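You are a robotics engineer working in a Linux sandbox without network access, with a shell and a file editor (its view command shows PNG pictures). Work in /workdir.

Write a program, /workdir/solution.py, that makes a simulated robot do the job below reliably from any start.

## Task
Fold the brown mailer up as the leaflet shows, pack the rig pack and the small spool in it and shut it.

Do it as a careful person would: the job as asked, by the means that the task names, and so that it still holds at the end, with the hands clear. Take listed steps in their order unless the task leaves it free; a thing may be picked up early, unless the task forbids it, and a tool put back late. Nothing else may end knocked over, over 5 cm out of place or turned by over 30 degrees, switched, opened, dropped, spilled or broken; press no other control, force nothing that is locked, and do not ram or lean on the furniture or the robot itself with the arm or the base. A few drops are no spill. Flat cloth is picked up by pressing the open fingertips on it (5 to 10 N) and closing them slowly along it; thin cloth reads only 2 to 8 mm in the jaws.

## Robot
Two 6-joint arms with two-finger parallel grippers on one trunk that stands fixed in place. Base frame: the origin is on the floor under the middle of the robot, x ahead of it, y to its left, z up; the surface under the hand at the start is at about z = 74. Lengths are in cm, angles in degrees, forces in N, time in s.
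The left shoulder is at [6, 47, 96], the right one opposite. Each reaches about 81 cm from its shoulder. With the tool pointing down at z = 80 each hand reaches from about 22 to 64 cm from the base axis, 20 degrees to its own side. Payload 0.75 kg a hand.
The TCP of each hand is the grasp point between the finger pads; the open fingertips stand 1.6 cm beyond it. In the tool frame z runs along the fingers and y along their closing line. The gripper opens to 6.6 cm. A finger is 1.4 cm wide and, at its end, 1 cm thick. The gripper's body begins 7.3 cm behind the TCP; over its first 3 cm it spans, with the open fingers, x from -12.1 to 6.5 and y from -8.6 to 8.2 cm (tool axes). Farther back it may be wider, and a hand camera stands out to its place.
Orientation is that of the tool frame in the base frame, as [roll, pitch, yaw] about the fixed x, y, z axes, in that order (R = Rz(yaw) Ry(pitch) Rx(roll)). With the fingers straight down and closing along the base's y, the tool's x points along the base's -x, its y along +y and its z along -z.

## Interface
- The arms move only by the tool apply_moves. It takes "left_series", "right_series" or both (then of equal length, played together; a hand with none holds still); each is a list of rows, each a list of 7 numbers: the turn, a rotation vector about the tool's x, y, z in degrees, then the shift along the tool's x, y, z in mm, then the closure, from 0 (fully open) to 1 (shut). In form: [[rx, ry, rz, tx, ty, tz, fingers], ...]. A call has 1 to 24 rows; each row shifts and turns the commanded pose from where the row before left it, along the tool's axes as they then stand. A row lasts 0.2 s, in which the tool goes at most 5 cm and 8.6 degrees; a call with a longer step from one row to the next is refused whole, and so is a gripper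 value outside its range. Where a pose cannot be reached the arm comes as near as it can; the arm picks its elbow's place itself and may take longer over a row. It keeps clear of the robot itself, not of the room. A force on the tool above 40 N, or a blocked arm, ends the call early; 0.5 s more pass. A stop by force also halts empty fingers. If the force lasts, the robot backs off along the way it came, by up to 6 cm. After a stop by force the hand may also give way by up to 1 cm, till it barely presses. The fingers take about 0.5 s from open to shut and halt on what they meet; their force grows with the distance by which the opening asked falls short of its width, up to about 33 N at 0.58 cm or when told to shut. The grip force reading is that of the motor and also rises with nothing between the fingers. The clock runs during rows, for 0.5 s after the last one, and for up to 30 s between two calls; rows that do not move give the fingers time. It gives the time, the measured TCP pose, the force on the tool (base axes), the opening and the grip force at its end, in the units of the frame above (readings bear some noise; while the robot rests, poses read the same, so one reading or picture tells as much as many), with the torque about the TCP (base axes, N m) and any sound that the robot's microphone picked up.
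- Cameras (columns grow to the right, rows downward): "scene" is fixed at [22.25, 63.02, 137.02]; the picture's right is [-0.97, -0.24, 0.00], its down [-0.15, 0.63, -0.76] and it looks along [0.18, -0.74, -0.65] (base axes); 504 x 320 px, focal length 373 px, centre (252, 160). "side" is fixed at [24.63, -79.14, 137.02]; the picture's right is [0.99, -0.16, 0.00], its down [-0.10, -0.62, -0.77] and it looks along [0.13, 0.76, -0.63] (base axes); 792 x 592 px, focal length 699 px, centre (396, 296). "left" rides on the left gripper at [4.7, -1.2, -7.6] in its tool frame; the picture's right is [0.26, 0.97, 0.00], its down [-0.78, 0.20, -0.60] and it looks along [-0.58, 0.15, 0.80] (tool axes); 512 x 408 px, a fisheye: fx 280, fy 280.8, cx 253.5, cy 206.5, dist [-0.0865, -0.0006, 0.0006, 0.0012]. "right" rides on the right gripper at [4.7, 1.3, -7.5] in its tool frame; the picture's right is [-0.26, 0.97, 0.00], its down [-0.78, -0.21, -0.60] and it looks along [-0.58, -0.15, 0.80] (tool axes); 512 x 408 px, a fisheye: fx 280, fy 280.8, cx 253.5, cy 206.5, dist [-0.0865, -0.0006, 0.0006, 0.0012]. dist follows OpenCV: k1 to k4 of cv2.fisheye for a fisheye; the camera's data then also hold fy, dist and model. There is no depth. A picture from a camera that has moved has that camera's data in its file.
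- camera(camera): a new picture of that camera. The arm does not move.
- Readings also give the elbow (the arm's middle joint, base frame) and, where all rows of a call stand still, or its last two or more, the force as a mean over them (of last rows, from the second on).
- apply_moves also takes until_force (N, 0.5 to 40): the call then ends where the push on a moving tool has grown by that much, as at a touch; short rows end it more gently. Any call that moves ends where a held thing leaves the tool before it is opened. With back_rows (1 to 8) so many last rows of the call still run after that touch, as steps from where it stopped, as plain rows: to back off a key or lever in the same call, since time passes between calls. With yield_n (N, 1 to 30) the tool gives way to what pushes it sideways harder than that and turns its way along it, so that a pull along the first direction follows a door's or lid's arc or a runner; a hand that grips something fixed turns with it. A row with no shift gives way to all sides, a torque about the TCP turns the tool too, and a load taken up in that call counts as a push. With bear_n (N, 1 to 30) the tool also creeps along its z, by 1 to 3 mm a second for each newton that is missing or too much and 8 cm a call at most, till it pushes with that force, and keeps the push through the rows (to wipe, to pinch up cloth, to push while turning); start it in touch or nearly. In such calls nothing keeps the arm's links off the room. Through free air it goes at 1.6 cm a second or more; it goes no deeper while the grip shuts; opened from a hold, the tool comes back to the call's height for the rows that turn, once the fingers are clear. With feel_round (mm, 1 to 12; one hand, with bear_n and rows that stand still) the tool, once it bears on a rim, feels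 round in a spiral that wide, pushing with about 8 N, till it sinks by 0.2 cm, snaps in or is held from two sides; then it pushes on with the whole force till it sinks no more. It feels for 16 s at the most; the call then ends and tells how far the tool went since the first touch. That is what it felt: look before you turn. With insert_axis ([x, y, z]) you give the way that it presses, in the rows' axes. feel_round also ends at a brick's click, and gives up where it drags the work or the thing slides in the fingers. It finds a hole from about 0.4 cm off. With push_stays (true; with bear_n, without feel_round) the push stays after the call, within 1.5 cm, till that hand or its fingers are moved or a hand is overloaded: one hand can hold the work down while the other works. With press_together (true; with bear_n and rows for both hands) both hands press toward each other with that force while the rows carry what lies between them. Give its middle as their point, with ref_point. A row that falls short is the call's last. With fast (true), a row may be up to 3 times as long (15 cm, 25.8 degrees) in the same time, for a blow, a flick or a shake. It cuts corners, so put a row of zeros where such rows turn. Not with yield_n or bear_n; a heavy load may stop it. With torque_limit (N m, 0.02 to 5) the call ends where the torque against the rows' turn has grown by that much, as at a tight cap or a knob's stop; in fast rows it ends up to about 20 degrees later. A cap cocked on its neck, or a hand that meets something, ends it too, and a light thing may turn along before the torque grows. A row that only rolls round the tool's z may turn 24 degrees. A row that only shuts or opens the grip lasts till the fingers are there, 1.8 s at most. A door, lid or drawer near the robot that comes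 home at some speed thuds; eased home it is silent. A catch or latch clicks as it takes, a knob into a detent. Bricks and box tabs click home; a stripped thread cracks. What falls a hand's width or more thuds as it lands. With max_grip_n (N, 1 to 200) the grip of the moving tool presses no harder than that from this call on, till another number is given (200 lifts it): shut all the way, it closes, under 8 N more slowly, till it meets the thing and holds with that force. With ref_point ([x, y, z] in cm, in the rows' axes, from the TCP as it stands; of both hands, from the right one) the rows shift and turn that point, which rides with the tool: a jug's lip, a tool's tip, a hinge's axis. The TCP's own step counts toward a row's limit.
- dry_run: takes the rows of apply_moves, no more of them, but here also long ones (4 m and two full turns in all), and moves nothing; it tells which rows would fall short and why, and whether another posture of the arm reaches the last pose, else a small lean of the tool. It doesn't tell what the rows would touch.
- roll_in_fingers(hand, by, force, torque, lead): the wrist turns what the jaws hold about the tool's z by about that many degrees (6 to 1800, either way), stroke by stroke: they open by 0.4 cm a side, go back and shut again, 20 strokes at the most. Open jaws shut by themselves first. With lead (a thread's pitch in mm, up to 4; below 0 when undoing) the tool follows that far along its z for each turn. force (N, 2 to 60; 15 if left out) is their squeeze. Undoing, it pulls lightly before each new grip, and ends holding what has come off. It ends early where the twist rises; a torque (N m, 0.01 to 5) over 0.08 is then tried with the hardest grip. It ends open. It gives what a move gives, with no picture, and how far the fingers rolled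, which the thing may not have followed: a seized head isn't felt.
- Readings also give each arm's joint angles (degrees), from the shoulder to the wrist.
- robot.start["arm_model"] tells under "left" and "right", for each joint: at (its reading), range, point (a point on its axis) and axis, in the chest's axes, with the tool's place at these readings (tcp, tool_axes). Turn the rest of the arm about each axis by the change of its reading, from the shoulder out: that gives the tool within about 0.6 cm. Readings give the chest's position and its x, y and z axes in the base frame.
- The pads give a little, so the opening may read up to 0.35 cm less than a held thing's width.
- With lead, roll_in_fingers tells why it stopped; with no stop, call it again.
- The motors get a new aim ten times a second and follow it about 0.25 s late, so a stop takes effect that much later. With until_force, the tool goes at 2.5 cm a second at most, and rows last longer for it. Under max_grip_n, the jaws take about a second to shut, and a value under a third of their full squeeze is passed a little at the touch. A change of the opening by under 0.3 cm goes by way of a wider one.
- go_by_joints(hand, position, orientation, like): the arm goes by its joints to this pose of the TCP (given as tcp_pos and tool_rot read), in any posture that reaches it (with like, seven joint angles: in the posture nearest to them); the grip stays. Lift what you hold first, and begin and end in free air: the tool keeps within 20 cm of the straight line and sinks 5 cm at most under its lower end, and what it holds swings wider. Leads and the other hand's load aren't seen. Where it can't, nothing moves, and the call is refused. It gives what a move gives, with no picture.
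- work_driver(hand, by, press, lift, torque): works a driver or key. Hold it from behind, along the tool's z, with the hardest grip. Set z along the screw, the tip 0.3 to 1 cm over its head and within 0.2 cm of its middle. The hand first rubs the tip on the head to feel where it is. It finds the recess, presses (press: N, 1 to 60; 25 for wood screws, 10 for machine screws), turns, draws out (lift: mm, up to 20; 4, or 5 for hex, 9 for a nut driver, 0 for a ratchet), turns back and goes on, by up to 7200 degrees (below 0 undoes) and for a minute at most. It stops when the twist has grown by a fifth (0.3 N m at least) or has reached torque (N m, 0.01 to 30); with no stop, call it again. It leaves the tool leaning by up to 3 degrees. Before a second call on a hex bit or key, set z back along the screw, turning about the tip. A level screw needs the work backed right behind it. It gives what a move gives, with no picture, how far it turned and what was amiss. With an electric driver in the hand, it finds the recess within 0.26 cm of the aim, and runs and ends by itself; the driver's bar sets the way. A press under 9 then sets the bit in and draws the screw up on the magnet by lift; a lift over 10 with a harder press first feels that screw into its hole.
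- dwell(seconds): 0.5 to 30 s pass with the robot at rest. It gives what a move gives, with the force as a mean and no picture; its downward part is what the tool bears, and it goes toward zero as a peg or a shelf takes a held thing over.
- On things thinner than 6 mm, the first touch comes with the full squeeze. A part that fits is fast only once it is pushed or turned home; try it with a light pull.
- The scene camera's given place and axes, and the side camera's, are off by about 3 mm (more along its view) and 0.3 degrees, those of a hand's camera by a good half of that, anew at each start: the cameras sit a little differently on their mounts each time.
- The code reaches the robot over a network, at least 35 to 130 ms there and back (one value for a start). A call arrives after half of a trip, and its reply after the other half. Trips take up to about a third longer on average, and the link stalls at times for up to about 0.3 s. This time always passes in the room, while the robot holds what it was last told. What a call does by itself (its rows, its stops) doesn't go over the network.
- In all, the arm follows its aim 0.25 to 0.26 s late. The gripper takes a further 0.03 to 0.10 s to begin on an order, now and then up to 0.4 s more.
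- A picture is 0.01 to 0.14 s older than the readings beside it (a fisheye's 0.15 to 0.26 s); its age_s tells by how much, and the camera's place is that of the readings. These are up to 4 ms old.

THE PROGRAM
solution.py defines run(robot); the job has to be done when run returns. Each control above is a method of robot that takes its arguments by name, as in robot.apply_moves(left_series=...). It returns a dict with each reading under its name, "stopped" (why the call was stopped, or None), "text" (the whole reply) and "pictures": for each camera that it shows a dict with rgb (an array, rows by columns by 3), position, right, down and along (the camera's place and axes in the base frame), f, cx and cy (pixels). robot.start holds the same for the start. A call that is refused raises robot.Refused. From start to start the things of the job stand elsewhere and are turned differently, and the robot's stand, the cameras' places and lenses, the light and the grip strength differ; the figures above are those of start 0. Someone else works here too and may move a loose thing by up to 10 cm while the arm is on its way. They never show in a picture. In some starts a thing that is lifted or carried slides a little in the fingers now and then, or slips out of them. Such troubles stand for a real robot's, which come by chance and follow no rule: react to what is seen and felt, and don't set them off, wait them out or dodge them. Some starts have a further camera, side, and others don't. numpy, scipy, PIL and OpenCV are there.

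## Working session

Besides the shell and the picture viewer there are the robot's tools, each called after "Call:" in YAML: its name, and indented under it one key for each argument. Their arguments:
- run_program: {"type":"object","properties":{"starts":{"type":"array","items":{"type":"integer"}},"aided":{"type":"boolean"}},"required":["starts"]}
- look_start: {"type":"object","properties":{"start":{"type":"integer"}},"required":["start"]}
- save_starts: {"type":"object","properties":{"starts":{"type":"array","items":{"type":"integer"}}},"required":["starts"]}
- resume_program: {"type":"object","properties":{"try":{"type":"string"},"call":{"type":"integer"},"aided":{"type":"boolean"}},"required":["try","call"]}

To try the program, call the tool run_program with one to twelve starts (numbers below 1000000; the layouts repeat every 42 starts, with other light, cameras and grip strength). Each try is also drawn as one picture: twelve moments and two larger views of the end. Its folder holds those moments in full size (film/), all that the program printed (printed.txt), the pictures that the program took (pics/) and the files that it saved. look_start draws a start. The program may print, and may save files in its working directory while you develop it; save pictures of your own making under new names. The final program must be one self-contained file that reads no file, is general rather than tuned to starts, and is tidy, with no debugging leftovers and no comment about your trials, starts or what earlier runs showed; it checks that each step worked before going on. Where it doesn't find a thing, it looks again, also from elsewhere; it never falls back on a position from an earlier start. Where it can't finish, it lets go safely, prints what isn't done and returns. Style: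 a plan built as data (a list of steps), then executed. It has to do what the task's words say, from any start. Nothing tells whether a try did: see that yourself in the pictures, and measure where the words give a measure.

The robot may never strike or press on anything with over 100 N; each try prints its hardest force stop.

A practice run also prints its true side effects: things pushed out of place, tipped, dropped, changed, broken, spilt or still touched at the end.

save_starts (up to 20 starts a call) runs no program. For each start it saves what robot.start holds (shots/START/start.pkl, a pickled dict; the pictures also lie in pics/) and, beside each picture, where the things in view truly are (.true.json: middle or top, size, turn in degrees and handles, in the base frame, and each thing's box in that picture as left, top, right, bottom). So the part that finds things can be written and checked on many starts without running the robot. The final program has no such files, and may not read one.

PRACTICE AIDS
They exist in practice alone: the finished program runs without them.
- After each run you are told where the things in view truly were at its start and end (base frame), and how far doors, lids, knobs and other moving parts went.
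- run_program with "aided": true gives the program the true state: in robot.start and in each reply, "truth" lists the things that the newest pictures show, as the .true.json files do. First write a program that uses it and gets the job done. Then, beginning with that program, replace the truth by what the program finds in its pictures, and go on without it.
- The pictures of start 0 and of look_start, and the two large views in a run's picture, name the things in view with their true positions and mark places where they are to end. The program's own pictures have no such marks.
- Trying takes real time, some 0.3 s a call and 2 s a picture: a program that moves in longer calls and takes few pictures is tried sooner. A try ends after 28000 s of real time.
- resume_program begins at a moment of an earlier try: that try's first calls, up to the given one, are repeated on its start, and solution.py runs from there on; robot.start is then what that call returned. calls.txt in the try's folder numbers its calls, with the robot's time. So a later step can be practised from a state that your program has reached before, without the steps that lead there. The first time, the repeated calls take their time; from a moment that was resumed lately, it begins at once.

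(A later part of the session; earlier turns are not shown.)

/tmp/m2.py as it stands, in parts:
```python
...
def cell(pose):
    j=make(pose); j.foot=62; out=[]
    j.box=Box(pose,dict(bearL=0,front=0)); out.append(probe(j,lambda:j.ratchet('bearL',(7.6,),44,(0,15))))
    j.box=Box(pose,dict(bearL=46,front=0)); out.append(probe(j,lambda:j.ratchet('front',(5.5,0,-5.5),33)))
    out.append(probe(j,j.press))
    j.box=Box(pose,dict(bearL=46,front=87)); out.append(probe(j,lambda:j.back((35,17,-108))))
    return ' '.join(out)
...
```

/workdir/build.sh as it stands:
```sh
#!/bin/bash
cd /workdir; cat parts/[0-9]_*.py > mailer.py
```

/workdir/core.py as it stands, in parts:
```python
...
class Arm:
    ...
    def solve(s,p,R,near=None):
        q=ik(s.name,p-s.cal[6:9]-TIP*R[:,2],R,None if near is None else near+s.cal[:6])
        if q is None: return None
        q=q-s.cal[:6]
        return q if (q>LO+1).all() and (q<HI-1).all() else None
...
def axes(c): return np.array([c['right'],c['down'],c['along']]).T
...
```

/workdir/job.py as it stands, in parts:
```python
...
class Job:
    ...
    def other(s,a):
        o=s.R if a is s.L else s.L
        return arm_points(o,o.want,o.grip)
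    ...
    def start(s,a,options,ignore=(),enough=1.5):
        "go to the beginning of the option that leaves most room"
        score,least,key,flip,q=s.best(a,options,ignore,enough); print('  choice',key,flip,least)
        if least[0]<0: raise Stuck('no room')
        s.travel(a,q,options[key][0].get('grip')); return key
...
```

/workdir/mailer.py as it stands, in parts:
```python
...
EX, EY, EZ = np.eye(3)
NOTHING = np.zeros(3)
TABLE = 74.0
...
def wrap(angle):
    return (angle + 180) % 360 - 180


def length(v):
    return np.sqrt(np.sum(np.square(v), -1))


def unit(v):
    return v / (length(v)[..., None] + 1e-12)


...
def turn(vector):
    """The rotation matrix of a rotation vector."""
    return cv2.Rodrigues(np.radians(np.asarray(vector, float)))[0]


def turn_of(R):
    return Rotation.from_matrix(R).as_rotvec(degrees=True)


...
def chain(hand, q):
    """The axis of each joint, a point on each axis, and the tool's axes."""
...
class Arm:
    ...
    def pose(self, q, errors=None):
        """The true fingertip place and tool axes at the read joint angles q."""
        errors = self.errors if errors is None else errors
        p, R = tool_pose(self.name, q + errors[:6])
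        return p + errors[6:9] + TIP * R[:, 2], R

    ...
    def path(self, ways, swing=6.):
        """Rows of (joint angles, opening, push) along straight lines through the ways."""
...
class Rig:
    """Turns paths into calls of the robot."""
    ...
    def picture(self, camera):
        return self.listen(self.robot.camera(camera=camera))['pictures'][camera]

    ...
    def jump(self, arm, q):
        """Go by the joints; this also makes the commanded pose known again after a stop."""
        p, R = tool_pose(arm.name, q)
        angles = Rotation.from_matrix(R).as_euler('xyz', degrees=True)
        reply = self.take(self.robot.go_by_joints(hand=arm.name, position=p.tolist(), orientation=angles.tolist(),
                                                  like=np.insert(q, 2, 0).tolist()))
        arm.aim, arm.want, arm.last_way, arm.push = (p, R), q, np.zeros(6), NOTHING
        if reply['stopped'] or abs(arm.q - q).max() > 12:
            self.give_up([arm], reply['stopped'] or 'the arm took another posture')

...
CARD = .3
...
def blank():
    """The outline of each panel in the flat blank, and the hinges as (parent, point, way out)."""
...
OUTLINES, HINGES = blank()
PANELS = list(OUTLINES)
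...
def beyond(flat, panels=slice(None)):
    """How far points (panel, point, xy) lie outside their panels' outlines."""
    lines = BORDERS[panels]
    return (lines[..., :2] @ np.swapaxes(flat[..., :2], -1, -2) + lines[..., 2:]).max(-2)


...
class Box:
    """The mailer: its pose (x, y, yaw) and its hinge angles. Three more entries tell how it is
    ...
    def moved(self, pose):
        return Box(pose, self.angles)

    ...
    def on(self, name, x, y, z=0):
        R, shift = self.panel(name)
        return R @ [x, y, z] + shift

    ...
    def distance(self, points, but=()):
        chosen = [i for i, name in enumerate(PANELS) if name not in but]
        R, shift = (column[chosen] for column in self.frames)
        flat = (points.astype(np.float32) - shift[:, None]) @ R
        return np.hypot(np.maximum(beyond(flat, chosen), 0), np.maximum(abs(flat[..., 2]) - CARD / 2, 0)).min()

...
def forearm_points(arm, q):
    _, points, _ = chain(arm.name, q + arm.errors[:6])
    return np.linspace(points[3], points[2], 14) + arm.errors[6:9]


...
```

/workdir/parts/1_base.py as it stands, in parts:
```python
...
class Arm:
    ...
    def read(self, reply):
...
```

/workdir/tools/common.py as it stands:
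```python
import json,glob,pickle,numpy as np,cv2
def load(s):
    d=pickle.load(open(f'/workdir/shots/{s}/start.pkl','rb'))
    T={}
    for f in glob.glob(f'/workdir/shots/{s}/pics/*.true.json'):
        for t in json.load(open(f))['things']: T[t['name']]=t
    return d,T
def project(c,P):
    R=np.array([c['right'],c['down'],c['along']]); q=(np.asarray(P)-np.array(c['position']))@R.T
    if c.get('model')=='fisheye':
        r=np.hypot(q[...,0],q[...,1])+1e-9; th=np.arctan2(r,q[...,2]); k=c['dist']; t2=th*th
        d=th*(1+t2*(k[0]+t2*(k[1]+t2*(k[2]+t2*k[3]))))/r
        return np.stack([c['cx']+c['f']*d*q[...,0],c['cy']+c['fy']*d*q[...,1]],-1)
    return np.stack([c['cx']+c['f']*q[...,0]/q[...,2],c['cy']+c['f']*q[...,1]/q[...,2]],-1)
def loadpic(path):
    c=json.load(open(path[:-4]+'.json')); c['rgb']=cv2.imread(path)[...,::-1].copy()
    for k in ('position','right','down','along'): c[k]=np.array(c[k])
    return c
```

```bash
cd /workdir; cat > parts/3_eyes.py <<'E'
# ---------------------------------------------------------------- seeing

COARSE = 4      # pixels to a cell of the coarse picture


def edge_samples(step=.6):
    """Points along the panels' edges: panel, place, direction, and the hinge that lies there."""
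    samples = []
    for index, (name, points) in enumerate(OUTLINES.items()):
        near = [hinge for hinge, (parent, _, _) in HINGES.items() if name in (hinge, parent)]
        for a, b in zip(points, np.roll(points, -1, 0)):
            n = int(length(b - a) / step)
            for p in a + (b - a) * (np.arange(n)[:, None] + .5) / max(n, 1):
                in_notch = abs(p[0]) < 1.3 and p[1] < -10.9
                in_tab = abs(p[0]) > 20.9 and abs(p[1]) < 1.2
                hinges = [h for h in near if abs((p - HINGES[h][1]) @ HINGES[h][2]) < .01]
                if n > 1 and not in_notch and not in_tab:
                    samples.append((index, [*p, 0], [*unit(b - a), 0], PANELS.index((hinges or ['base'])[0])))
    return map(np.array, zip(*samples))


def turns_with(panel, hinge):
    return panel == hinge or panel != 'base' and turns_with(HINGES[panel][0], hinge)


EDGE_PANEL, EDGE_POINT, EDGE_WAY, EDGE_HINGE = edge_samples()
TURNS_WITH = {hinge: np.array([turns_with(panel, hinge) for panel in PANELS]) for hinge in HINGES}


def robot_balls(arm):
    """Balls (x, y, z, radius) that cover an arm."""
    p, R = arm.pose(arm.q)
    finger = [(0, side * (arm.width / 2 + y), z, radius) for side in (-1, 1) for y, z, radius in
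              ((.2, -.3, .6), (.4, -1.2, .9), (.6, -2.4, 1.3), (.9, -3.8, 1.8), (1.2, -5.6, 2.4), (1.3, -8, 2.6))]
    body = [(0, y, -10.5, 2.8) for y in (-6.5, -3.2, 0, 3.2, 6.5)] + [(0, 0, z, 4.2) for z in (-14, -18, -22)]
    balls = np.array(finger + body + [(5, 0, -10.5, 2.8), (-9.5, 0, -12.5, 3.6), (-5, 0, -14, 3)])
    _, points, _ = chain(arm.name, arm.q)
    links = np.vstack([forearm_points(arm, arm.q), np.linspace(points[1], points[2], 8)])
    return np.vstack([np.c_[balls[:, :3] @ R.T + p, balls[:, 3]], np.c_[links, np.full(len(links), 5.)]])


class Camera:
    """A camera's lens, the errors of its given place, and the table's colour as it sees it."""
    DOUBT = np.array([.4, .4, .4, .3, .3, .3])

    def __init__(self, picture, arm=None):
        self.arm, self.own_errors = arm, np.zeros(6)
        self.centre = np.array([picture['cx'], picture['cy']])
        self.focal = np.array([picture['f'], picture.get('fy', picture['f'])])
        self.bend = picture['dist'] if picture.get('model') == 'fisheye' else None
        self.table, self.table_share = None, -1
        self.height, self.width = picture['rgb'].shape[:2]
        cells = np.stack(np.meshgrid(np.arange(self.width // COARSE), np.arange(self.height // COARSE)), -1)
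        self.rays = self.rays_at(cells * COARSE + (COARSE - 1) / 2).astype(np.float32)

    def radius(self, angle):
        if self.bend is None:
            return np.tan(np.minimum(angle, 1.4))
        return angle * np.polyval([*self.bend[::-1], 1], angle**2)

    def pixels(self, points):
        off = length(points[..., :2]) + 1e-9
        radius = self.radius(np.minimum(np.arctan2(off, points[..., 2]), 1.7))
        return self.centre + self.focal * points[..., :2] * (radius / off)[..., None]

    def rays_at(self, pixels):
        flat, angles = (pixels - self.centre) / self.focal, np.linspace(0, 1.4, 400)
        angle = np.interp(length(flat), self.radius(angles), angles)[..., None]
        return np.concatenate([unit(flat) * np.sin(angle), np.cos(angle)], -1)


@dataclass
class Place:
    """Where a camera is. Its errors are reckoned as a shift and a turn about the pivot."""
    position: np.ndarray
    axes: np.ndarray
    pivot: np.ndarray

    def carried(self, R, shift):
        return Place(R @ self.position + shift, R @ self.axes, R @ self.pivot + shift)

    def off(self, offset):
        R = turn(offset[3:])
        return self.carried(R, self.pivot - R @ self.pivot + offset[:3])

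    def offset_to(self, other):
        R = other.axes @ self.axes.T
        return np.r_[other.position + R @ (self.pivot - self.position) - self.pivot, turn_of(R)]


class View:
    """One picture, sorted into card, background and robot."""

    def __init__(self, picture, camera, arms):
        self.camera, self.q = camera, camera.arm and camera.arm.q
        self.given = Place(np.array(picture['position']), np.array([picture[k] for k in ('right', 'down', 'along')]).T,
                           np.array(picture['position']))
        self.place = self.reckoned(camera.arm.errors if camera.arm else camera.own_errors)
        self.rgb = cv2.GaussianBlur(picture['rgb'].astype(np.float32), (0, 0), .8)
        balls = np.vstack([robot_balls(arm) for arm in arms])
        toward = balls[:, :3] - self.place.position
        nearness = np.sqrt(np.maximum(length(toward)**2 - balls[:, 3]**2, 1))
        ahead = length(toward) > balls[:, 3] + .5
        self.hidden = (self.rays() @ (toward / nearness[:, None])[ahead].T.astype(np.float32) > 1).any(-1)
        self.coarse = cv2.resize(self.rgb, self.hidden.shape[::-1], interpolation=cv2.INTER_AREA)
        self.note_table()
        self.brown, self.light = self.tones(self.rgb)
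        brown, light = self.tones(self.coarse)
        self.evidence = np.where(brown > .07, 1, -(light > -.55).astype(np.float32)) * ~self.hidden

    def reckoned(self, errors):
        """The camera's place, if these are the errors of its arm or mount."""
        arm = self.camera.arm
        if not arm:
            return replace(self.given.off(errors), pivot=np.array([36, 14, TABLE]))
        (p0, R0), (p1, R1) = arm.pose(self.q, np.zeros(12)), arm.pose(self.q, errors)
        R = R1 @ R0.T
        return replace(self.given.carried(R, p1 - R @ p0 + R1 @ errors[9:]), pivot=p1)

    def rays(self):
        return self.camera.rays @ self.place.axes.T.astype(np.float32)

    def landing(self, rays, z=TABLE):
        return self.place.position + rays * ((z - self.place.position[2]) / np.minimum(rays[..., 2:], -1e-3))

    def pixels(self, points):
        return self.camera.pixels((points - self.place.position) @ self.place.axes)

    def coarse_at(self, image, points, outside=0):
        cells = (self.pixels(points) - (COARSE - 1) / 2) / COARSE
        return ndimage.map_coordinates(image, [cells[..., 1], cells[..., 0]], order=1, cval=outside)

    def note_table(self):
        x, y, _ = np.moveaxis(self.landing(self.rays()), -1, 0)
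        colours = self.coarse[(abs(x - 42) < 17) & (abs(y - 8) < 32) & ~self.hidden]
        if len(colours) < 50:
            colours = self.coarse.reshape(-1, 3)
        colours = colours[colours.sum(1) >= .5 * np.percentile(colours.sum(1), 70)]
        warmth = (colours[:, 0] - colours[:, 2]) / (colours.sum(1) + 1)
        table = colours[abs(warmth - np.percentile(warmth, 15)) < .03]
        if len(table) > self.camera.table_share:
            self.camera.table, self.camera.table_share = np.median(table, 0), len(table)

    def tones(self, rgb):
        """Brownness and log brightness, both 0 on the table."""
        rgb = rgb / self.camera.table
        total = rgb.sum(-1)
        return (rgb[..., 0] - rgb[..., 2]) / (total + .15), np.log(total / 3 + .03)

    def edges(self, box, reach):
        """Look for the mailer's visible edges within reach of where they should be."""
        R, shift = box.frames
        folded = np.array([name == 'base' or abs(box[name]) > 25 for name in PANELS])[EDGE_HINGE]
        panel, flat, flat_way = EDGE_PANEL[folded], EDGE_POINT[folded], EDGE_WAY[folded]
        place = lambda vectors: np.einsum('nij,nj->ni', R[panel], vectors)
        way, eye = place(flat_way), self.place.position
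        out = unit(np.cross(way, place(flat) + shift[panel] - eye))
        out *= np.sign((out * np.cross(way, R[panel, :, 2])).sum(1))[:, None]
        flat = flat + EZ * CARD / 2 * np.sign((out * R[panel, :, 2]).sum(1))[:, None]
        points = place(flat) + shift[panel]

        eye_flat = np.einsum('pi,pij->pj', eye - shift, R)[:, None]
        covered, backed = False, False
        for off in (-.15, .3):
            seen = (points + off * out - shift[:, None]) @ R
            part = eye_flat[..., 2] / (eye_flat[..., 2] - seen[..., 2] + 1e-9)
            hit = (part > 0) & (beyond(eye_flat + part[..., None] * (seen - eye_flat)) < .05)
            hit[panel, np.arange(len(panel))] = False
            covered, backed = covered | (hit & (part < 1) & (abs(seen[..., 2]) > .2)).any(0), hit.any(0)
        clear = self.coarse_at(self.hidden.astype(np.float32), points, 1) < .3
        keep = clear & ~covered & (length(np.cross(way, unit(points - eye))) > .25)
        panel, flat, points, way, out, backed = (a[keep] for a in (panel, flat, points, way, out, backed))

        pixel = self.pixels(points)
        along, across = ((self.pixels(points + .05 * v) - pixel) / .05 for v in (way, out))
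        across -= unit(along) * (across * unit(along)).sum(1)[:, None]
        scale = length(across)
        span = np.maximum(reach, 2.5 / scale)
        steps = np.arange(-23, 24) * np.maximum(span / 20, .5 / scale)[:, None]
        spots = pixel[:, None] + steps[..., None] * across[:, None] + np.array([-.2, 0, .2])[:, None, None, None] * along[:, None]
        brown, light = (ndimage.map_coordinates(image, [spots[..., 1], spots[..., 0]], order=1, cval=none).mean(0)
                        for image, none in ((self.brown, 0), (self.light, -3)))
        steps, inner, outer = steps[:, 3:-3], np.s_[:, :-6], np.s_[:, 6:]
        rim = (brown[inner] - brown[outer]) / .06 * (light[outer] > -.6) * (brown[outer] < .09)
        fold = np.minimum(abs(light[inner] - light[outer]) / .1, 4) * (np.minimum(brown[inner], brown[outer]) > .04)
        strength = np.where(backed[:, None], fold, rim) * (abs(steps) <= span[:, None])
        best = (strength * (1 - .4 * (steps / span[:, None])**2)).argmax(1)[:, None]
        peak = np.take_along_axis(strength, best, 1)
        weight = np.maximum(strength - .6 * peak, 0) * (abs(np.arange(41) - best) <= 5) + 1e-9
        miss = (weight * steps).sum(1) / weight.sum(1)
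        dark = (light[:, 17:30].min(1) < -.6) & (brown[:, 17:30].min(1) < .03)
        normal = unit(np.cross(way, points + miss[:, None] * out - eye)) @ self.place.axes
        spread = np.hypot(.6 / scale, np.where(backed, .12, .05))
        return Edges(panel, flat, normal, spread, miss, peak[:, 0] > 1, backed, dark)


@dataclass
class Edges:
    panel: np.ndarray
    flat: np.ndarray        # the sample's place in the flat blank
    normal: np.ndarray      # of the plane through the camera in which the edge was found
    spread: np.ndarray
    miss: np.ndarray
    found: np.ndarray
    backed: np.ndarray      # there is card behind it
    dark: np.ndarray        # too dark to tell

    def tally(self):
        """Points for the edges that are where they should be, and the count of those that are and aren't."""
        right = self.found & (abs(self.miss) < 2.2 * self.spread)
        wrong = ~right & ~self.dark
        rim = ~self.backed
        return np.array([np.where(rim, right - 1. * wrong, .6 * right - .3 * wrong).sum(),
                         (right & rim).sum(), (wrong & rim).sum()])


@dataclass
class Fit:
    box: Box
    places: list
    spread: np.ndarray
    score: float
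    right: int
    wrong: int

    @property
    def good(self):
        return self.right > 25 and self.right > 1.5 * self.wrong


POSE = ['x', 'y', 'yaw']


def changed(box, names, change):
    change = dict(zip(names, change))
    return Box(box.pose + [change.pop(name, 0) for name in POSE],
               {**box.angles, **{name: box[name] + by for name, by in change.items()}})


def slopes(box, names, panel, points):
    """How points of the mailer move with each of the named quantities."""
    out, local = [], (points - box.origin) @ box.R
    for name in names:
        if name in HINGES:
            parent, at, (dx, dy) = HINGES[name]
            axis = np.radians(box.panel(parent)[0] @ [dy, -dx, 0])
            out.append(np.cross(axis, points - box.on(parent, *at)) * TURNS_WITH[name][panel, None])
        else:
            near = changed(box, [name], [.01])
            out.append((local @ near.R.T + near.origin - points) / .01)
    return np.reshape(out, (len(names), len(points), 3))


def fit(box, views, doubt, view_doubts, reaches):
    """Bring the mailer's edges onto those in the views. The doubts tell what may change, and how far."""
    names, places = list(doubt), [view.place for view in views]
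    prior = 1 / np.concatenate([list(doubt.values()), *view_doubts])**2
    x, now = np.zeros(len(prior)), box
    blocks = [slice(len(names) + 6 * i, len(names) + 6 * i + 6) for i in range(len(views))]
    for reach in reaches:
        found = [view.edges(now, reach) for view in views]
        for _ in range(3):
            information, pull, (R, shift) = np.diag(prior), -prior * x, now.frames
            for view, edges, block in zip(views, found, blocks):
                points = np.einsum('nij,nj->ni', R[edges.panel], edges.flat) + shift[edges.panel]
                normal = edges.normal @ view.place.axes.T
                miss = (normal * (points - view.place.position)).sum(1)
                J = np.zeros((len(miss), len(x)))
                J[:, :len(names)] = (slopes(now, names, edges.panel, points) * normal).sum(-1).T
                J[:, block] = -np.c_[normal, np.radians(np.cross(points - view.place.pivot, normal))]
                spread = np.maximum(edges.spread, reach / 7)
                weight = .3 * edges.found / spread**2 / (1 + (miss / spread / 1.8)**2)
                information, pull = information + J.T * weight @ J, pull - J.T @ (weight * miss)
            x += np.linalg.solve(information, pull)
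            now = changed(box, names, x)
            for view, place, block in zip(views, places, blocks):
                view.place = place.off(x[block])
    tally = sum(view.edges(now, .45).tally() for view in views)
    result = Fit(now, [view.place for view in views], np.linalg.inv(information), tally[0] - prior @ x**2 / 2, *tally[1:])
    for view, place in zip(views, places):
        view.place = place
    return result


def search(box, views, span, swing, count=3):
    """The poses near the given one at which the mailer best covers brown and only brown."""
    flat = Box((0, 0, 0), box.angles)
    R, shift = flat.frames
    inward = np.cross(EZ, EDGE_WAY)
    inside, around = ((np.einsum('nij,nj->ni', R[EDGE_PANEL], EDGE_POINT + off * inward) + shift[EDGE_PANEL])[::5]
                      for off in (1, -2))
    around = around[(around[:, 2] < TABLE + .5) & (np.array([flat.distance(p[None]) for p in around]) > 1.5)]
    points, sign = np.vstack([inside, around]), np.r_[np.ones(len(inside)), -np.ones(len(around))]
    steps, yaws = np.arange(-span, span + .1, 1.5), box.pose[2] + np.arange(-swing, swing + .1, 6)
    shifts = np.array([(box.pose[0] + x, box.pose[1] + y, 0) for x, y in product(steps, steps)], np.float32)
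    scores = np.array([sum(view.coarse_at(view.evidence, points @ turn(EZ * yaw).T + shifts[:, None]) for view in views) @ sign
                       for yaw in yaws]).reshape(len(yaws), len(steps), len(steps))
    peaks = np.argwhere(scores == ndimage.maximum_filter(scores, 5))
    best = sorted(peaks, key=lambda i: -scores[tuple(i)])[:count]
    return [box.moved([box.pose[0] + steps[x], box.pose[1] + steps[y], yaws[yaw]]) for yaw, x, y in best]


class Eyes:
    """The cameras, their calibration on the flat blank, and the looks at the mailer."""

    def __init__(self, rig):
        self.rig, self.shots = rig, []
        self.cameras = {name: Camera(picture, rig.arms.get(name)) for name, picture in rig.robot.start['pictures'].items()}
        self.fixed = [name for name in self.cameras if name not in rig.arms]

    def view(self, name, picture=None):
        return View(picture or self.rig.picture(name), self.cameras[name], self.rig.arms.values())

    @staticmethod
    def find_blank(views):
        doubts = [[1.5, 1.5, 1, 4, 4, 4] if view.camera.arm else [.5, .5, .5, .3, .3, .3] for view in views]
        fits = [fit(box, views, dict(x=3, y=3, yaw=6), doubts, (3, 2, 1.2, .7, .4))
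                for box in search(Box((38, 15, -90)), views, 21, 180)]
        return max(fits, key=lambda found: found.score)

    def sight(self, view, blank):
        """Note where the flat blank says that this view's camera is."""
        fits, reckoned = [], view.place
        for seen in [blank] + (search(blank, [view], 6, 12, 1) if view.camera.arm else []):
            R = blank.R @ seen.R.T
            view.place = reckoned.carried(R, blank.origin - R @ seen.origin)
            doubt = [3, 3, 3, 8, 8, 8] if view.camera.arm else [2, 2, .5, .4, .4, 2]
            fits.append(fit(blank, [view], {}, [doubt], (2.5, 1.8, 1.2, .7, .4, .3)))
        best = max(fits, key=lambda found: found.score)
        view.place = best.places[0] if best.good else reckoned
        if best.good:
            self.shots.append((view, best.places[0].carried(blank.R.T, -blank.R.T @ blank.origin), best.spread))
        return best.good

    def calibrate(self, blank, cameras):
        """Fit the cameras' and arms' errors to the sightings; with several cameras also the blank's pose."""
        errors = [camera.arm.errors if camera.arm else camera.own_errors for camera in cameras]
        doubt = np.concatenate([[3, 3, 5] if len(cameras) > 1 else [1e-3] * 3] + [(c.arm or c).DOUBT for c in cameras])
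        ends = np.cumsum([3] + [len(e) for e in errors])
        shots = [(view, seen, cameras.index(view.camera), np.linalg.inv(np.linalg.cholesky(
            spread + np.diag([.1] * 3 + [.3] * 3 if view.camera.arm else [.03] * 6)**2)))
            for view, seen, spread in self.shots if view.camera in cameras]

        def misses(x):
            box, parts = Box(blank.pose + x[:3]), np.split(x, ends)[1:]
            return np.concatenate([weight @ view.reckoned(parts[i]).offset_to(seen.carried(box.R, box.origin))
                                   for view, seen, i, weight in shots] + [x / doubt])
        x = least_squares(misses, np.concatenate([NOTHING] + errors), loss='soft_l1', f_scale=2, x_scale=doubt, ftol=1e-4).x
        for own, part in zip(errors, np.split(x, ends)[1:]):
            own[:] = part
        return Box(blank.pose + x[:3])

    @staticmethod
    def best_of(states, views, doubt):
        """The state that fits best. The first one is the expected one and gets a head start."""
        doubts = [[.2, .2, .2, .5, .5, .5] if view.camera.arm else [.15] * 6 for view in views]
        first = fit(states[0], views, doubt, doubts, (1.6, 1, .6, .4))
        first.score += 4
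        others = [fit(state.moved(first.box.pose if first.good else state.pose), views, doubt, doubts, (1, .6, .4))
                  for state in states[1:]]
        return max([first] + others, key=lambda found: found.score)


class Table:
    """What stands on the table: the boards, which are low, and the leaflet, which leans away."""
    CORNER, CELL, CELLS = np.array([10., -50]), .5, (160, 220)

    def __init__(self, views, blank):
        cells = np.moveaxis(np.indices(self.CELLS), 0, -1) * self.CELL + self.CORNER
        points = np.dstack([cells, np.full(self.CELLS, TABLE)])
        bare, wood = np.zeros(self.CELLS), np.zeros(self.CELLS)
        for view in views:
            eye = view.place.position
            past_stand = eye[0] + (cells[..., 0] - eye[0]) * (eye[2] - 84) / (eye[2] - TABLE) > 19
            steep = -unit(points - eye)[..., 2]
            weight = (view.coarse_at(view.hidden.astype(np.float32), points, 1) < .1) * past_stand * steep**2 * (steep > .3)
            pixels = view.pixels(points).astype(np.float32)
            brown, light = (cv2.remap(image, pixels, None, cv2.INTER_LINEAR) for image in (view.brown, view.light))
            plain = (abs(brown) < .035) & (abs(light + .08) < .37)
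            bare += weight * np.where(plain, 1.5, -1. * (light > -.45))
            wood += weight * np.where(brown > .07, 1, -1. * (light > -.45))
        under = beyond(((points.reshape(-1, 3) - blank.origin) @ blank.R)[None]).min(0).reshape(self.CELLS) < 1.2
        free = self.opened(~self.opened(~(bare > 0) & ~under, 1.5), 2.5)
        boards = np.zeros(self.CELLS, np.uint8)
        labels, count = ndimage.label(self.opened((wood > 0) & ~under, 1))
        for piece in (labels == i + 1 for i in range(count)):
            hull = cv2.fillConvexPoly(np.zeros_like(boards), cv2.convexHull(cv2.findNonZero(piece.astype(np.uint8))), 1)
            if piece.sum() > 60 and free[abs(self.away(hull) - 2.5) < 1].mean() > .3:
                boards |= hull
        ahead = cells - blank.pose[:2]
        leaflet = ~free & (self.away(boards) > 1) & (ahead[..., 0] > np.maximum(12, .8 * abs(ahead[..., 1])))
        self.to_board, self.to_leaflet = self.away(boards), self.away(self.opened(leaflet, 5))
        self.to_edge = self.away(free | (self.to_board < 2))

    def away(self, mask):
        return ndimage.distance_transform_edt(mask == 0) * self.CELL if mask.any() else np.full(self.CELLS, 99.)

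    def opened(self, mask, width):
        return self.away(self.away(~mask) > width / 2) <= width / 2

    def at(self, grid, points):
        i, j = np.clip(np.rint((points[..., :2] - self.CORNER) / self.CELL).astype(int), 0, np.array(self.CELLS) - 1).T
        return grid[i, j].T

    def room(self, points, boards=2.7):
        """The least distance from the points to the leaflet, the boards' load and the robot's stand."""
        x, height = points[:, 0], points[:, 2] - TABLE
        leaflet = self.at(self.to_leaflet, points)
        return min((leaflet + .25 * height - .5).min(), np.maximum(x - 18.5, height - 10).min(),
                   np.maximum(self.at(self.to_board, points) - .5, height - boards).min())


E
./build.sh; cat > /tmp/v1.py <<'E'
import sys,time; sys.path.insert(0,'/workdir/tools'); sys.path.insert(0,'/workdir')
from common import load
from mailer import *
np.set_printoptions(precision=2,suppress=True,linewidth=170)
class Rb: pass
for s in map(int,sys.argv[2:]):
    d,T=load(s); rb=Rb(); rb.start=d
    if sys.argv[1]=='n': d['pictures'].pop('side')
    rig=Rig(rb); e=Eyes(rig); t=time.time(); V=[e.view(n,p) for n,p in d['pictures'].items()]
    f=e.find_blank(V); m=T['brown mailer']; err=f.box.pose-[*m['centre'][:2],m['yaw']]; err[2]=wrap(err[2])
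    print(s,err,f.good,round(f.score),f.right,f.wrong,'%.1fs'%(time.time()-t))
E
python /tmp/v1.py s 0 1 2 3
```

```text
0 [-0.04  0.05 -0.47] True 670 629.0 10.0 13.1s
1 [ 0.1  -0.3  -0.49] True 712 665.0 2.0 13.9s
2 [ 0.35 -0.37  0.03] True 685 637.0 0.0 12.8s
3 [-0.03  0.62  0.32] True 618 570.0 12.0 13.3s
```

```bash
cd /workdir; python - <<'E'
s=open('parts/3_eyes.py').read()
a=s.index("    steps, yaws = np.arange(-span"); b=s.index("class Eyes")
s=s[:a]+'''    points = points - TABLE * EZ
    reach, layers = span + 28, np.arange(int(points[:, 2].max()) + 2)
    steps = np.arange(-reach, reach + 1)
    grid = np.stack(np.meshgrid(box.pose[0] + steps, box.pose[1] + steps, TABLE + layers, indexing='ij'), -1)
    evidence = np.lib.stride_tricks.sliding_window_view(sum(view.coarse_at(view.evidence, grid) for view in views),
                                                        (2 * span + 1,) * 2, (0, 1))
    yaws = box.pose[2] + np.arange(-swing, swing + .1, 4)
    cells = [np.rint(points @ turn(EZ * yaw).T + [28, 28, 0]).astype(int) for yaw in yaws]
    scores = np.array([np.tensordot(sign, evidence[tuple(cell.T)], 1) for cell in cells])
    peaks = np.argwhere(scores == ndimage.maximum_filter(scores, 7))
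    best = sorted(peaks, key=lambda i: -scores[tuple(i)])[:count]
    return [box.moved([box.pose[0] + x - span, box.pose[1] + y - span, yaws[yaw]]) for yaw, x, y in best]


'''+s[b:]
s=s.replace("    reach, layers = span + 28,","    reach, layers = span + 29,").replace("[28, 28, 0]","[29, 29, 0]")
open('parts/3_eyes.py','w').write(s)
E
./build.sh; export OMP_NUM_THREADS=1 OPENBLAS_NUM_THREADS=1; (python /tmp/v1.py s $(seq 0 41) > /tmp/o1 &  python /tmp/v1.py n $(seq 0 41) > /tmp/o2; wait); paste /tmp/o1 /tmp/o2
```

```text
0 [-0.04  0.05 -0.47] True 672 629.0 9.0 1.7s	0 [ 0.03 -0.43 -0.52] True 488 459.0 7.0 1.3s
1 [ 0.1  -0.3  -0.48] True 712 665.0 2.0 1.8s	1 [ 0.31 -0.01 -0.63] True 478 456.0 2.0 1.1s
2 [ 0.35 -0.37  0.04] True 685 637.0 0.0 1.7s	2 [ 0.32 -0.69  0.21] True 460 427.0 0.0 1.0s
3 [-0.03  0.62  0.31] True 620 571.0 11.0 1.4s	3 [-0.02  0.55  0.46] True 463 426.0 11.0 1.2s
4 [-0.06  0.11  0.35] True 624 631.0 60.0 1.6s	4 [0.12 0.56 0.26] True 460 452.0 30.0 1.1s
5 [ 0.07 -0.25  0.43] True 605 588.0 3.0 1.2s	5 [0.01 0.08 0.51] True 394 378.0 2.0 0.9s
6 [ 0.42 -0.2   0.3 ] True 702 656.0 5.0 1.6s	6 [ 0.61 -0.02  0.36] True 482 446.0 4.0 0.8s
7 [ 0.16 -0.4   0.53] True 581 577.0 2.0 1.4s	7 [ 0.1  -0.59  0.58] True 444 446.0 2.0 0.9s
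8 [ 0.15  0.03 -0.12] True 700 645.0 8.0 1.6s	8 [ 0.29  0.15 -0.19] True 465 436.0 8.0 1.1s
9 [ 0.19 -0.2  -0.29] True 673 653.0 6.0 1.5s	9 [ 0.43 -0.52 -0.24] True 459 444.0 5.0 1.2s
10 [0.34 0.11 0.57] True 705 655.0 5.0 1.5s	10 [0.25 0.12 0.69] True 560 518.0 4.0 1.2s
11 [ 0.11 -0.42  0.37] True 675 635.0 5.0 1.5s	11 [ 0.37 -1.03  0.21] True 450 426.0 5.0 1.1s
12 [ 0.05 -0.29 -0.15] True 591 587.0 2.0 1.4s	12 [-0.01 -0.   -0.15] True 414 421.0 2.0 1.2s
13 [-0.12  0.13  0.3 ] True 623 576.0 2.0 1.4s	13 [0.22 0.15 0.5 ] True 322 373.0 70.0 1.1s
14 [-0.29  0.04 -0.13] True 692 661.0 7.0 1.5s	14 [-0.26  0.33 -0.16] True 467 453.0 6.0 1.1s
15 [ 0.38  0.18 -0.12] True 643 593.0 8.0 1.4s	15 [ 0.53  0.51 -0.43] True 433 397.0 5.0 1.1s
16 [-0.26 -0.33  0.22] True 546 510.0 2.0 1.3s	16 [-0.19 -0.14  0.26] True 422 388.0 2.0 1.0s
17 [ 0.13  0.21 -0.46] True 633 581.0 8.0 1.5s	17 [ 0.17  0.15 -0.43] True 477 438.0 7.0 1.2s
18 [0.12 0.2  0.42] True 666 634.0 3.0 1.6s	18 [ 0.16 -0.18  0.45] True 443 424.0 3.0 1.2s
19 [ 0.   -0.47 -0.24] True 626 594.0 14.0 1.6s	19 [ 0.16 -0.7  -0.23] True 419 395.0 4.0 1.1s
20 [0.62 0.14 0.38] True 563 529.0 3.0 1.5s	20 [0.89 0.49 0.29] True 337 320.0 3.0 1.1s
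21 [ 0.28 -0.3  -0.09] True 525 521.0 11.0 1.4s	21 [ 0.24  0.03 -0.04] True 380 384.0 10.0 1.0s
22 [ 0.17 -0.49  0.31] True 584 562.0 7.0 1.4s	22 [ 0.18 -0.59  0.4 ] True 375 359.0 2.0 1.1s
23 [ 0.64 -0.71  0.14] True 562 570.0 7.0 1.4s	23 [ 0.23 -0.63 -0.02] True 393 385.0 3.0 1.1s
24 [ 0.06 -0.47  0.45] True 773 716.0 5.0 1.5s	24 [ 0.03 -0.73  0.55] True 553 511.0 3.0 1.2s
25 [ 0.53 -0.43 -0.18] True 695 706.0 27.0 1.6s	25 [ 0.73 -0.57 -0.03] True 482 503.0 22.0 1.3s
26 [-0.05  0.1   0.61] True 556 517.0 6.0 1.3s	26 [-0.31  0.16  0.72] True 396 366.0 4.0 1.1s
27 [-1.04  0.48 -0.35] True 386 405.0 46.0 1.3s	27 [-1.3   0.24 -0.19] True 221 249.0 40.0 0.9s
28 [0.12 0.05 0.65] True 709 662.0 4.0 1.5s	28 [ 0.12 -0.33  0.8 ] True 485 453.0 3.0 1.1s
29 [ 0.15 -0.24 -0.18] True 671 620.0 13.0 1.5s	29 [ 0.4  -0.87 -0.14] True 457 425.0 4.0 1.1s
30 [ 0.26 -0.68 -0.23] True 680 671.0 7.0 1.7s	30 [ 0.08 -0.53 -0.2 ] True 473 474.0 3.0 1.1s
31 [-0.08 -0.16 -0.34] True 724 691.0 6.0 1.6s	31 [ 0.18 -0.3  -0.38] True 502 485.0 6.0 1.2s
32 [0.56 0.27 0.24] True 541 529.0 5.0 1.5s	32 [0.17 0.17 0.33] True 431 425.0 3.0 1.1s
33 [-0.03  0.28  0.33] True 554 519.0 7.0 1.5s	33 [-0.09  0.01  0.33] True 447 410.0 3.0 1.0s
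34 [ 0.02 -0.01 -0.02] True 574 571.0 2.0 1.6s	34 [-0.2  -0.09 -0.03] True 472 478.0 1.0 1.3s
35 [ 0.03 -0.37  0.38] True 593 586.0 5.0 1.7s	35 [0.27 0.25 0.29] True 463 457.0 3.0 1.2s
36 [ 0.01 -0.07  0.33] True 594 533.0 7.0 1.4s	36 [-0.05  0.65  0.3 ] True 407 378.0 7.0 1.1s
37 [ 0.3  -0.4  -0.28] True 586 563.0 4.0 1.4s	37 [ 0.21 -0.44 -0.36] True 421 411.0 3.0 1.2s
38 [-0.42 -0.13 -0.37] True 719 692.0 3.0 1.5s	38 [-0.58 -0.7  -0.46] True 496 483.0 3.0 1.1s
39 [-0.29  0.09 -0.2 ] True 605 588.0 7.0 1.5s	39 [-0.06 -0.18 -0.54] True 388 379.0 6.0 1.1s
40 [ 0.26 -0.63 -0.42] True 672 631.0 4.0 1.4s	40 [ 0.07 -0.37 -0.53] True 469 422.0 2.0 1.1s
41 [0.16 0.13 0.21] True 485 453.0 5.0 1.3s	41 [-0.06  0.31  0.19] True 353 333.0 5.0 1.0s
```

```bash
cd /workdir; ls -la . parts tools old | head -100; cat build.sh; wc -l parts/*.py job.py
```

```text
.:
total 188
drwxr-xr-x 12 agent agent  4096 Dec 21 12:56 .
drwxr-xr-x 22 root  root   4096 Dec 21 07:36 ..
drwxr-xr-x  2 agent agent  4096 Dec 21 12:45 __pycache__
-rwxr-xr-x  1 agent agent    58 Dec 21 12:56 build.sh
drwxr-xr-x  2 agent agent  4096 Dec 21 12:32 ck
-rw-r--r--  1 agent agent 14868 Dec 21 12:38 core.py
-rw-r--r--  1 agent agent  4006 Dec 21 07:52 dev.py
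-rw-r--r--  1 agent agent  6290 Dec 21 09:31 exp.py
-rw-r--r--  1 agent agent   941 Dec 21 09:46 fake.py
-rw-r--r--  1 agent agent  4264 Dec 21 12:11 geo.py
-rw-r--r--  1 agent agent 27157 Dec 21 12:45 job.py
-rwxr-xr-x  1 agent agent   114 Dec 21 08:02 last.sh
-rw-r--r--  1 agent agent 44593 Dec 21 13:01 mailer.py
drwxr-xr-x  2 agent agent  4096 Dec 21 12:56 old
drwxr-xr-x  2 agent agent  4096 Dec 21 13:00 parts
drwxr-xr-x  2 agent agent  4096 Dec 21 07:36 pics
drwxr-xr-x 77 agent agent  4096 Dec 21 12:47 runs
drwxr-xr-x 44 agent agent  4096 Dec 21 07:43 shots
-rw-r--r--  1 agent agent   847 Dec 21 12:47 solution.py
drwxr-xr-x  3 agent agent  4096 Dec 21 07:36 start0
drwxr-xr-x  2 agent agent  4096 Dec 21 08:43 tools
drwxr-xr-x  2 agent agent  4096 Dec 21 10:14 view

old:
total 72
drwxr-xr-x  2 agent agent  4096 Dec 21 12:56 .
drwxr-xr-x 12 agent agent  4096 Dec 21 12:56 ..
-rw-r--r--  1 agent agent 14868 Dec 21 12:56 core.py
-rw-r--r--  1 agent agent  6290 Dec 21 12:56 exp.py
-rw-r--r--  1 agent agent   941 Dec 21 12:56 fake.py
-rw-r--r--  1 agent agent  4264 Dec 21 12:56 geo.py
-rw-r--r--  1 agent agent 27157 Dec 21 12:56 job.py

parts:
total 60
drwxr-xr-x  2 agent agent  4096 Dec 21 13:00 .
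drwxr-xr-x 12 agent agent  4096 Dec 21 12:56 ..
-rw-r--r--  1 agent agent 13912 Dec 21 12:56 1_base.py
-rw-r--r--  1 agent agent  8468 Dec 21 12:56 2_model.py
-rw-r--r--  1 agent agent 22213 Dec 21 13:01 3_eyes.py

tools:
total 52
drwxr-xr-x  2 agent agent 4096 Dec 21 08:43 .
drwxr-xr-x 12 agent agent 4096 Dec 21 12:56 ..
-rw-r--r--  1 agent agent  735 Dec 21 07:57 an1.py
-rw-r--r--  1 agent agent 1744 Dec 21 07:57 an2.py
-rw-r--r--  1 agent agent 1059 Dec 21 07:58 an3.py
-rw-r--r--  1 agent agent 1137 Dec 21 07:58 an4.py
-rw-r--r--  1 agent agent  926 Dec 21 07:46 common.py
-rw-r--r--  1 agent agent 3322 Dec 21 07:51 fit0.py
-rw-r--r--  1 agent agent 1542 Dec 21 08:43 fr.py
-rw-r--r--  1 agent agent  453 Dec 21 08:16 lay.py
-rw-r--r--  1 agent agent  774 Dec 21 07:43 mont.py
-rw-r--r--  1 agent agent  486 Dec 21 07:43 summ.py
-rw-r--r--  1 agent agent 1314 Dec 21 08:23 top.py
#!/bin/bash
cd /workdir; cat parts/[0-9]_*.py > mailer.py
  323 parts/1_base.py
  184 parts/2_model.py
  417 parts/3_eyes.py
  389 job.py
 1313 total
```

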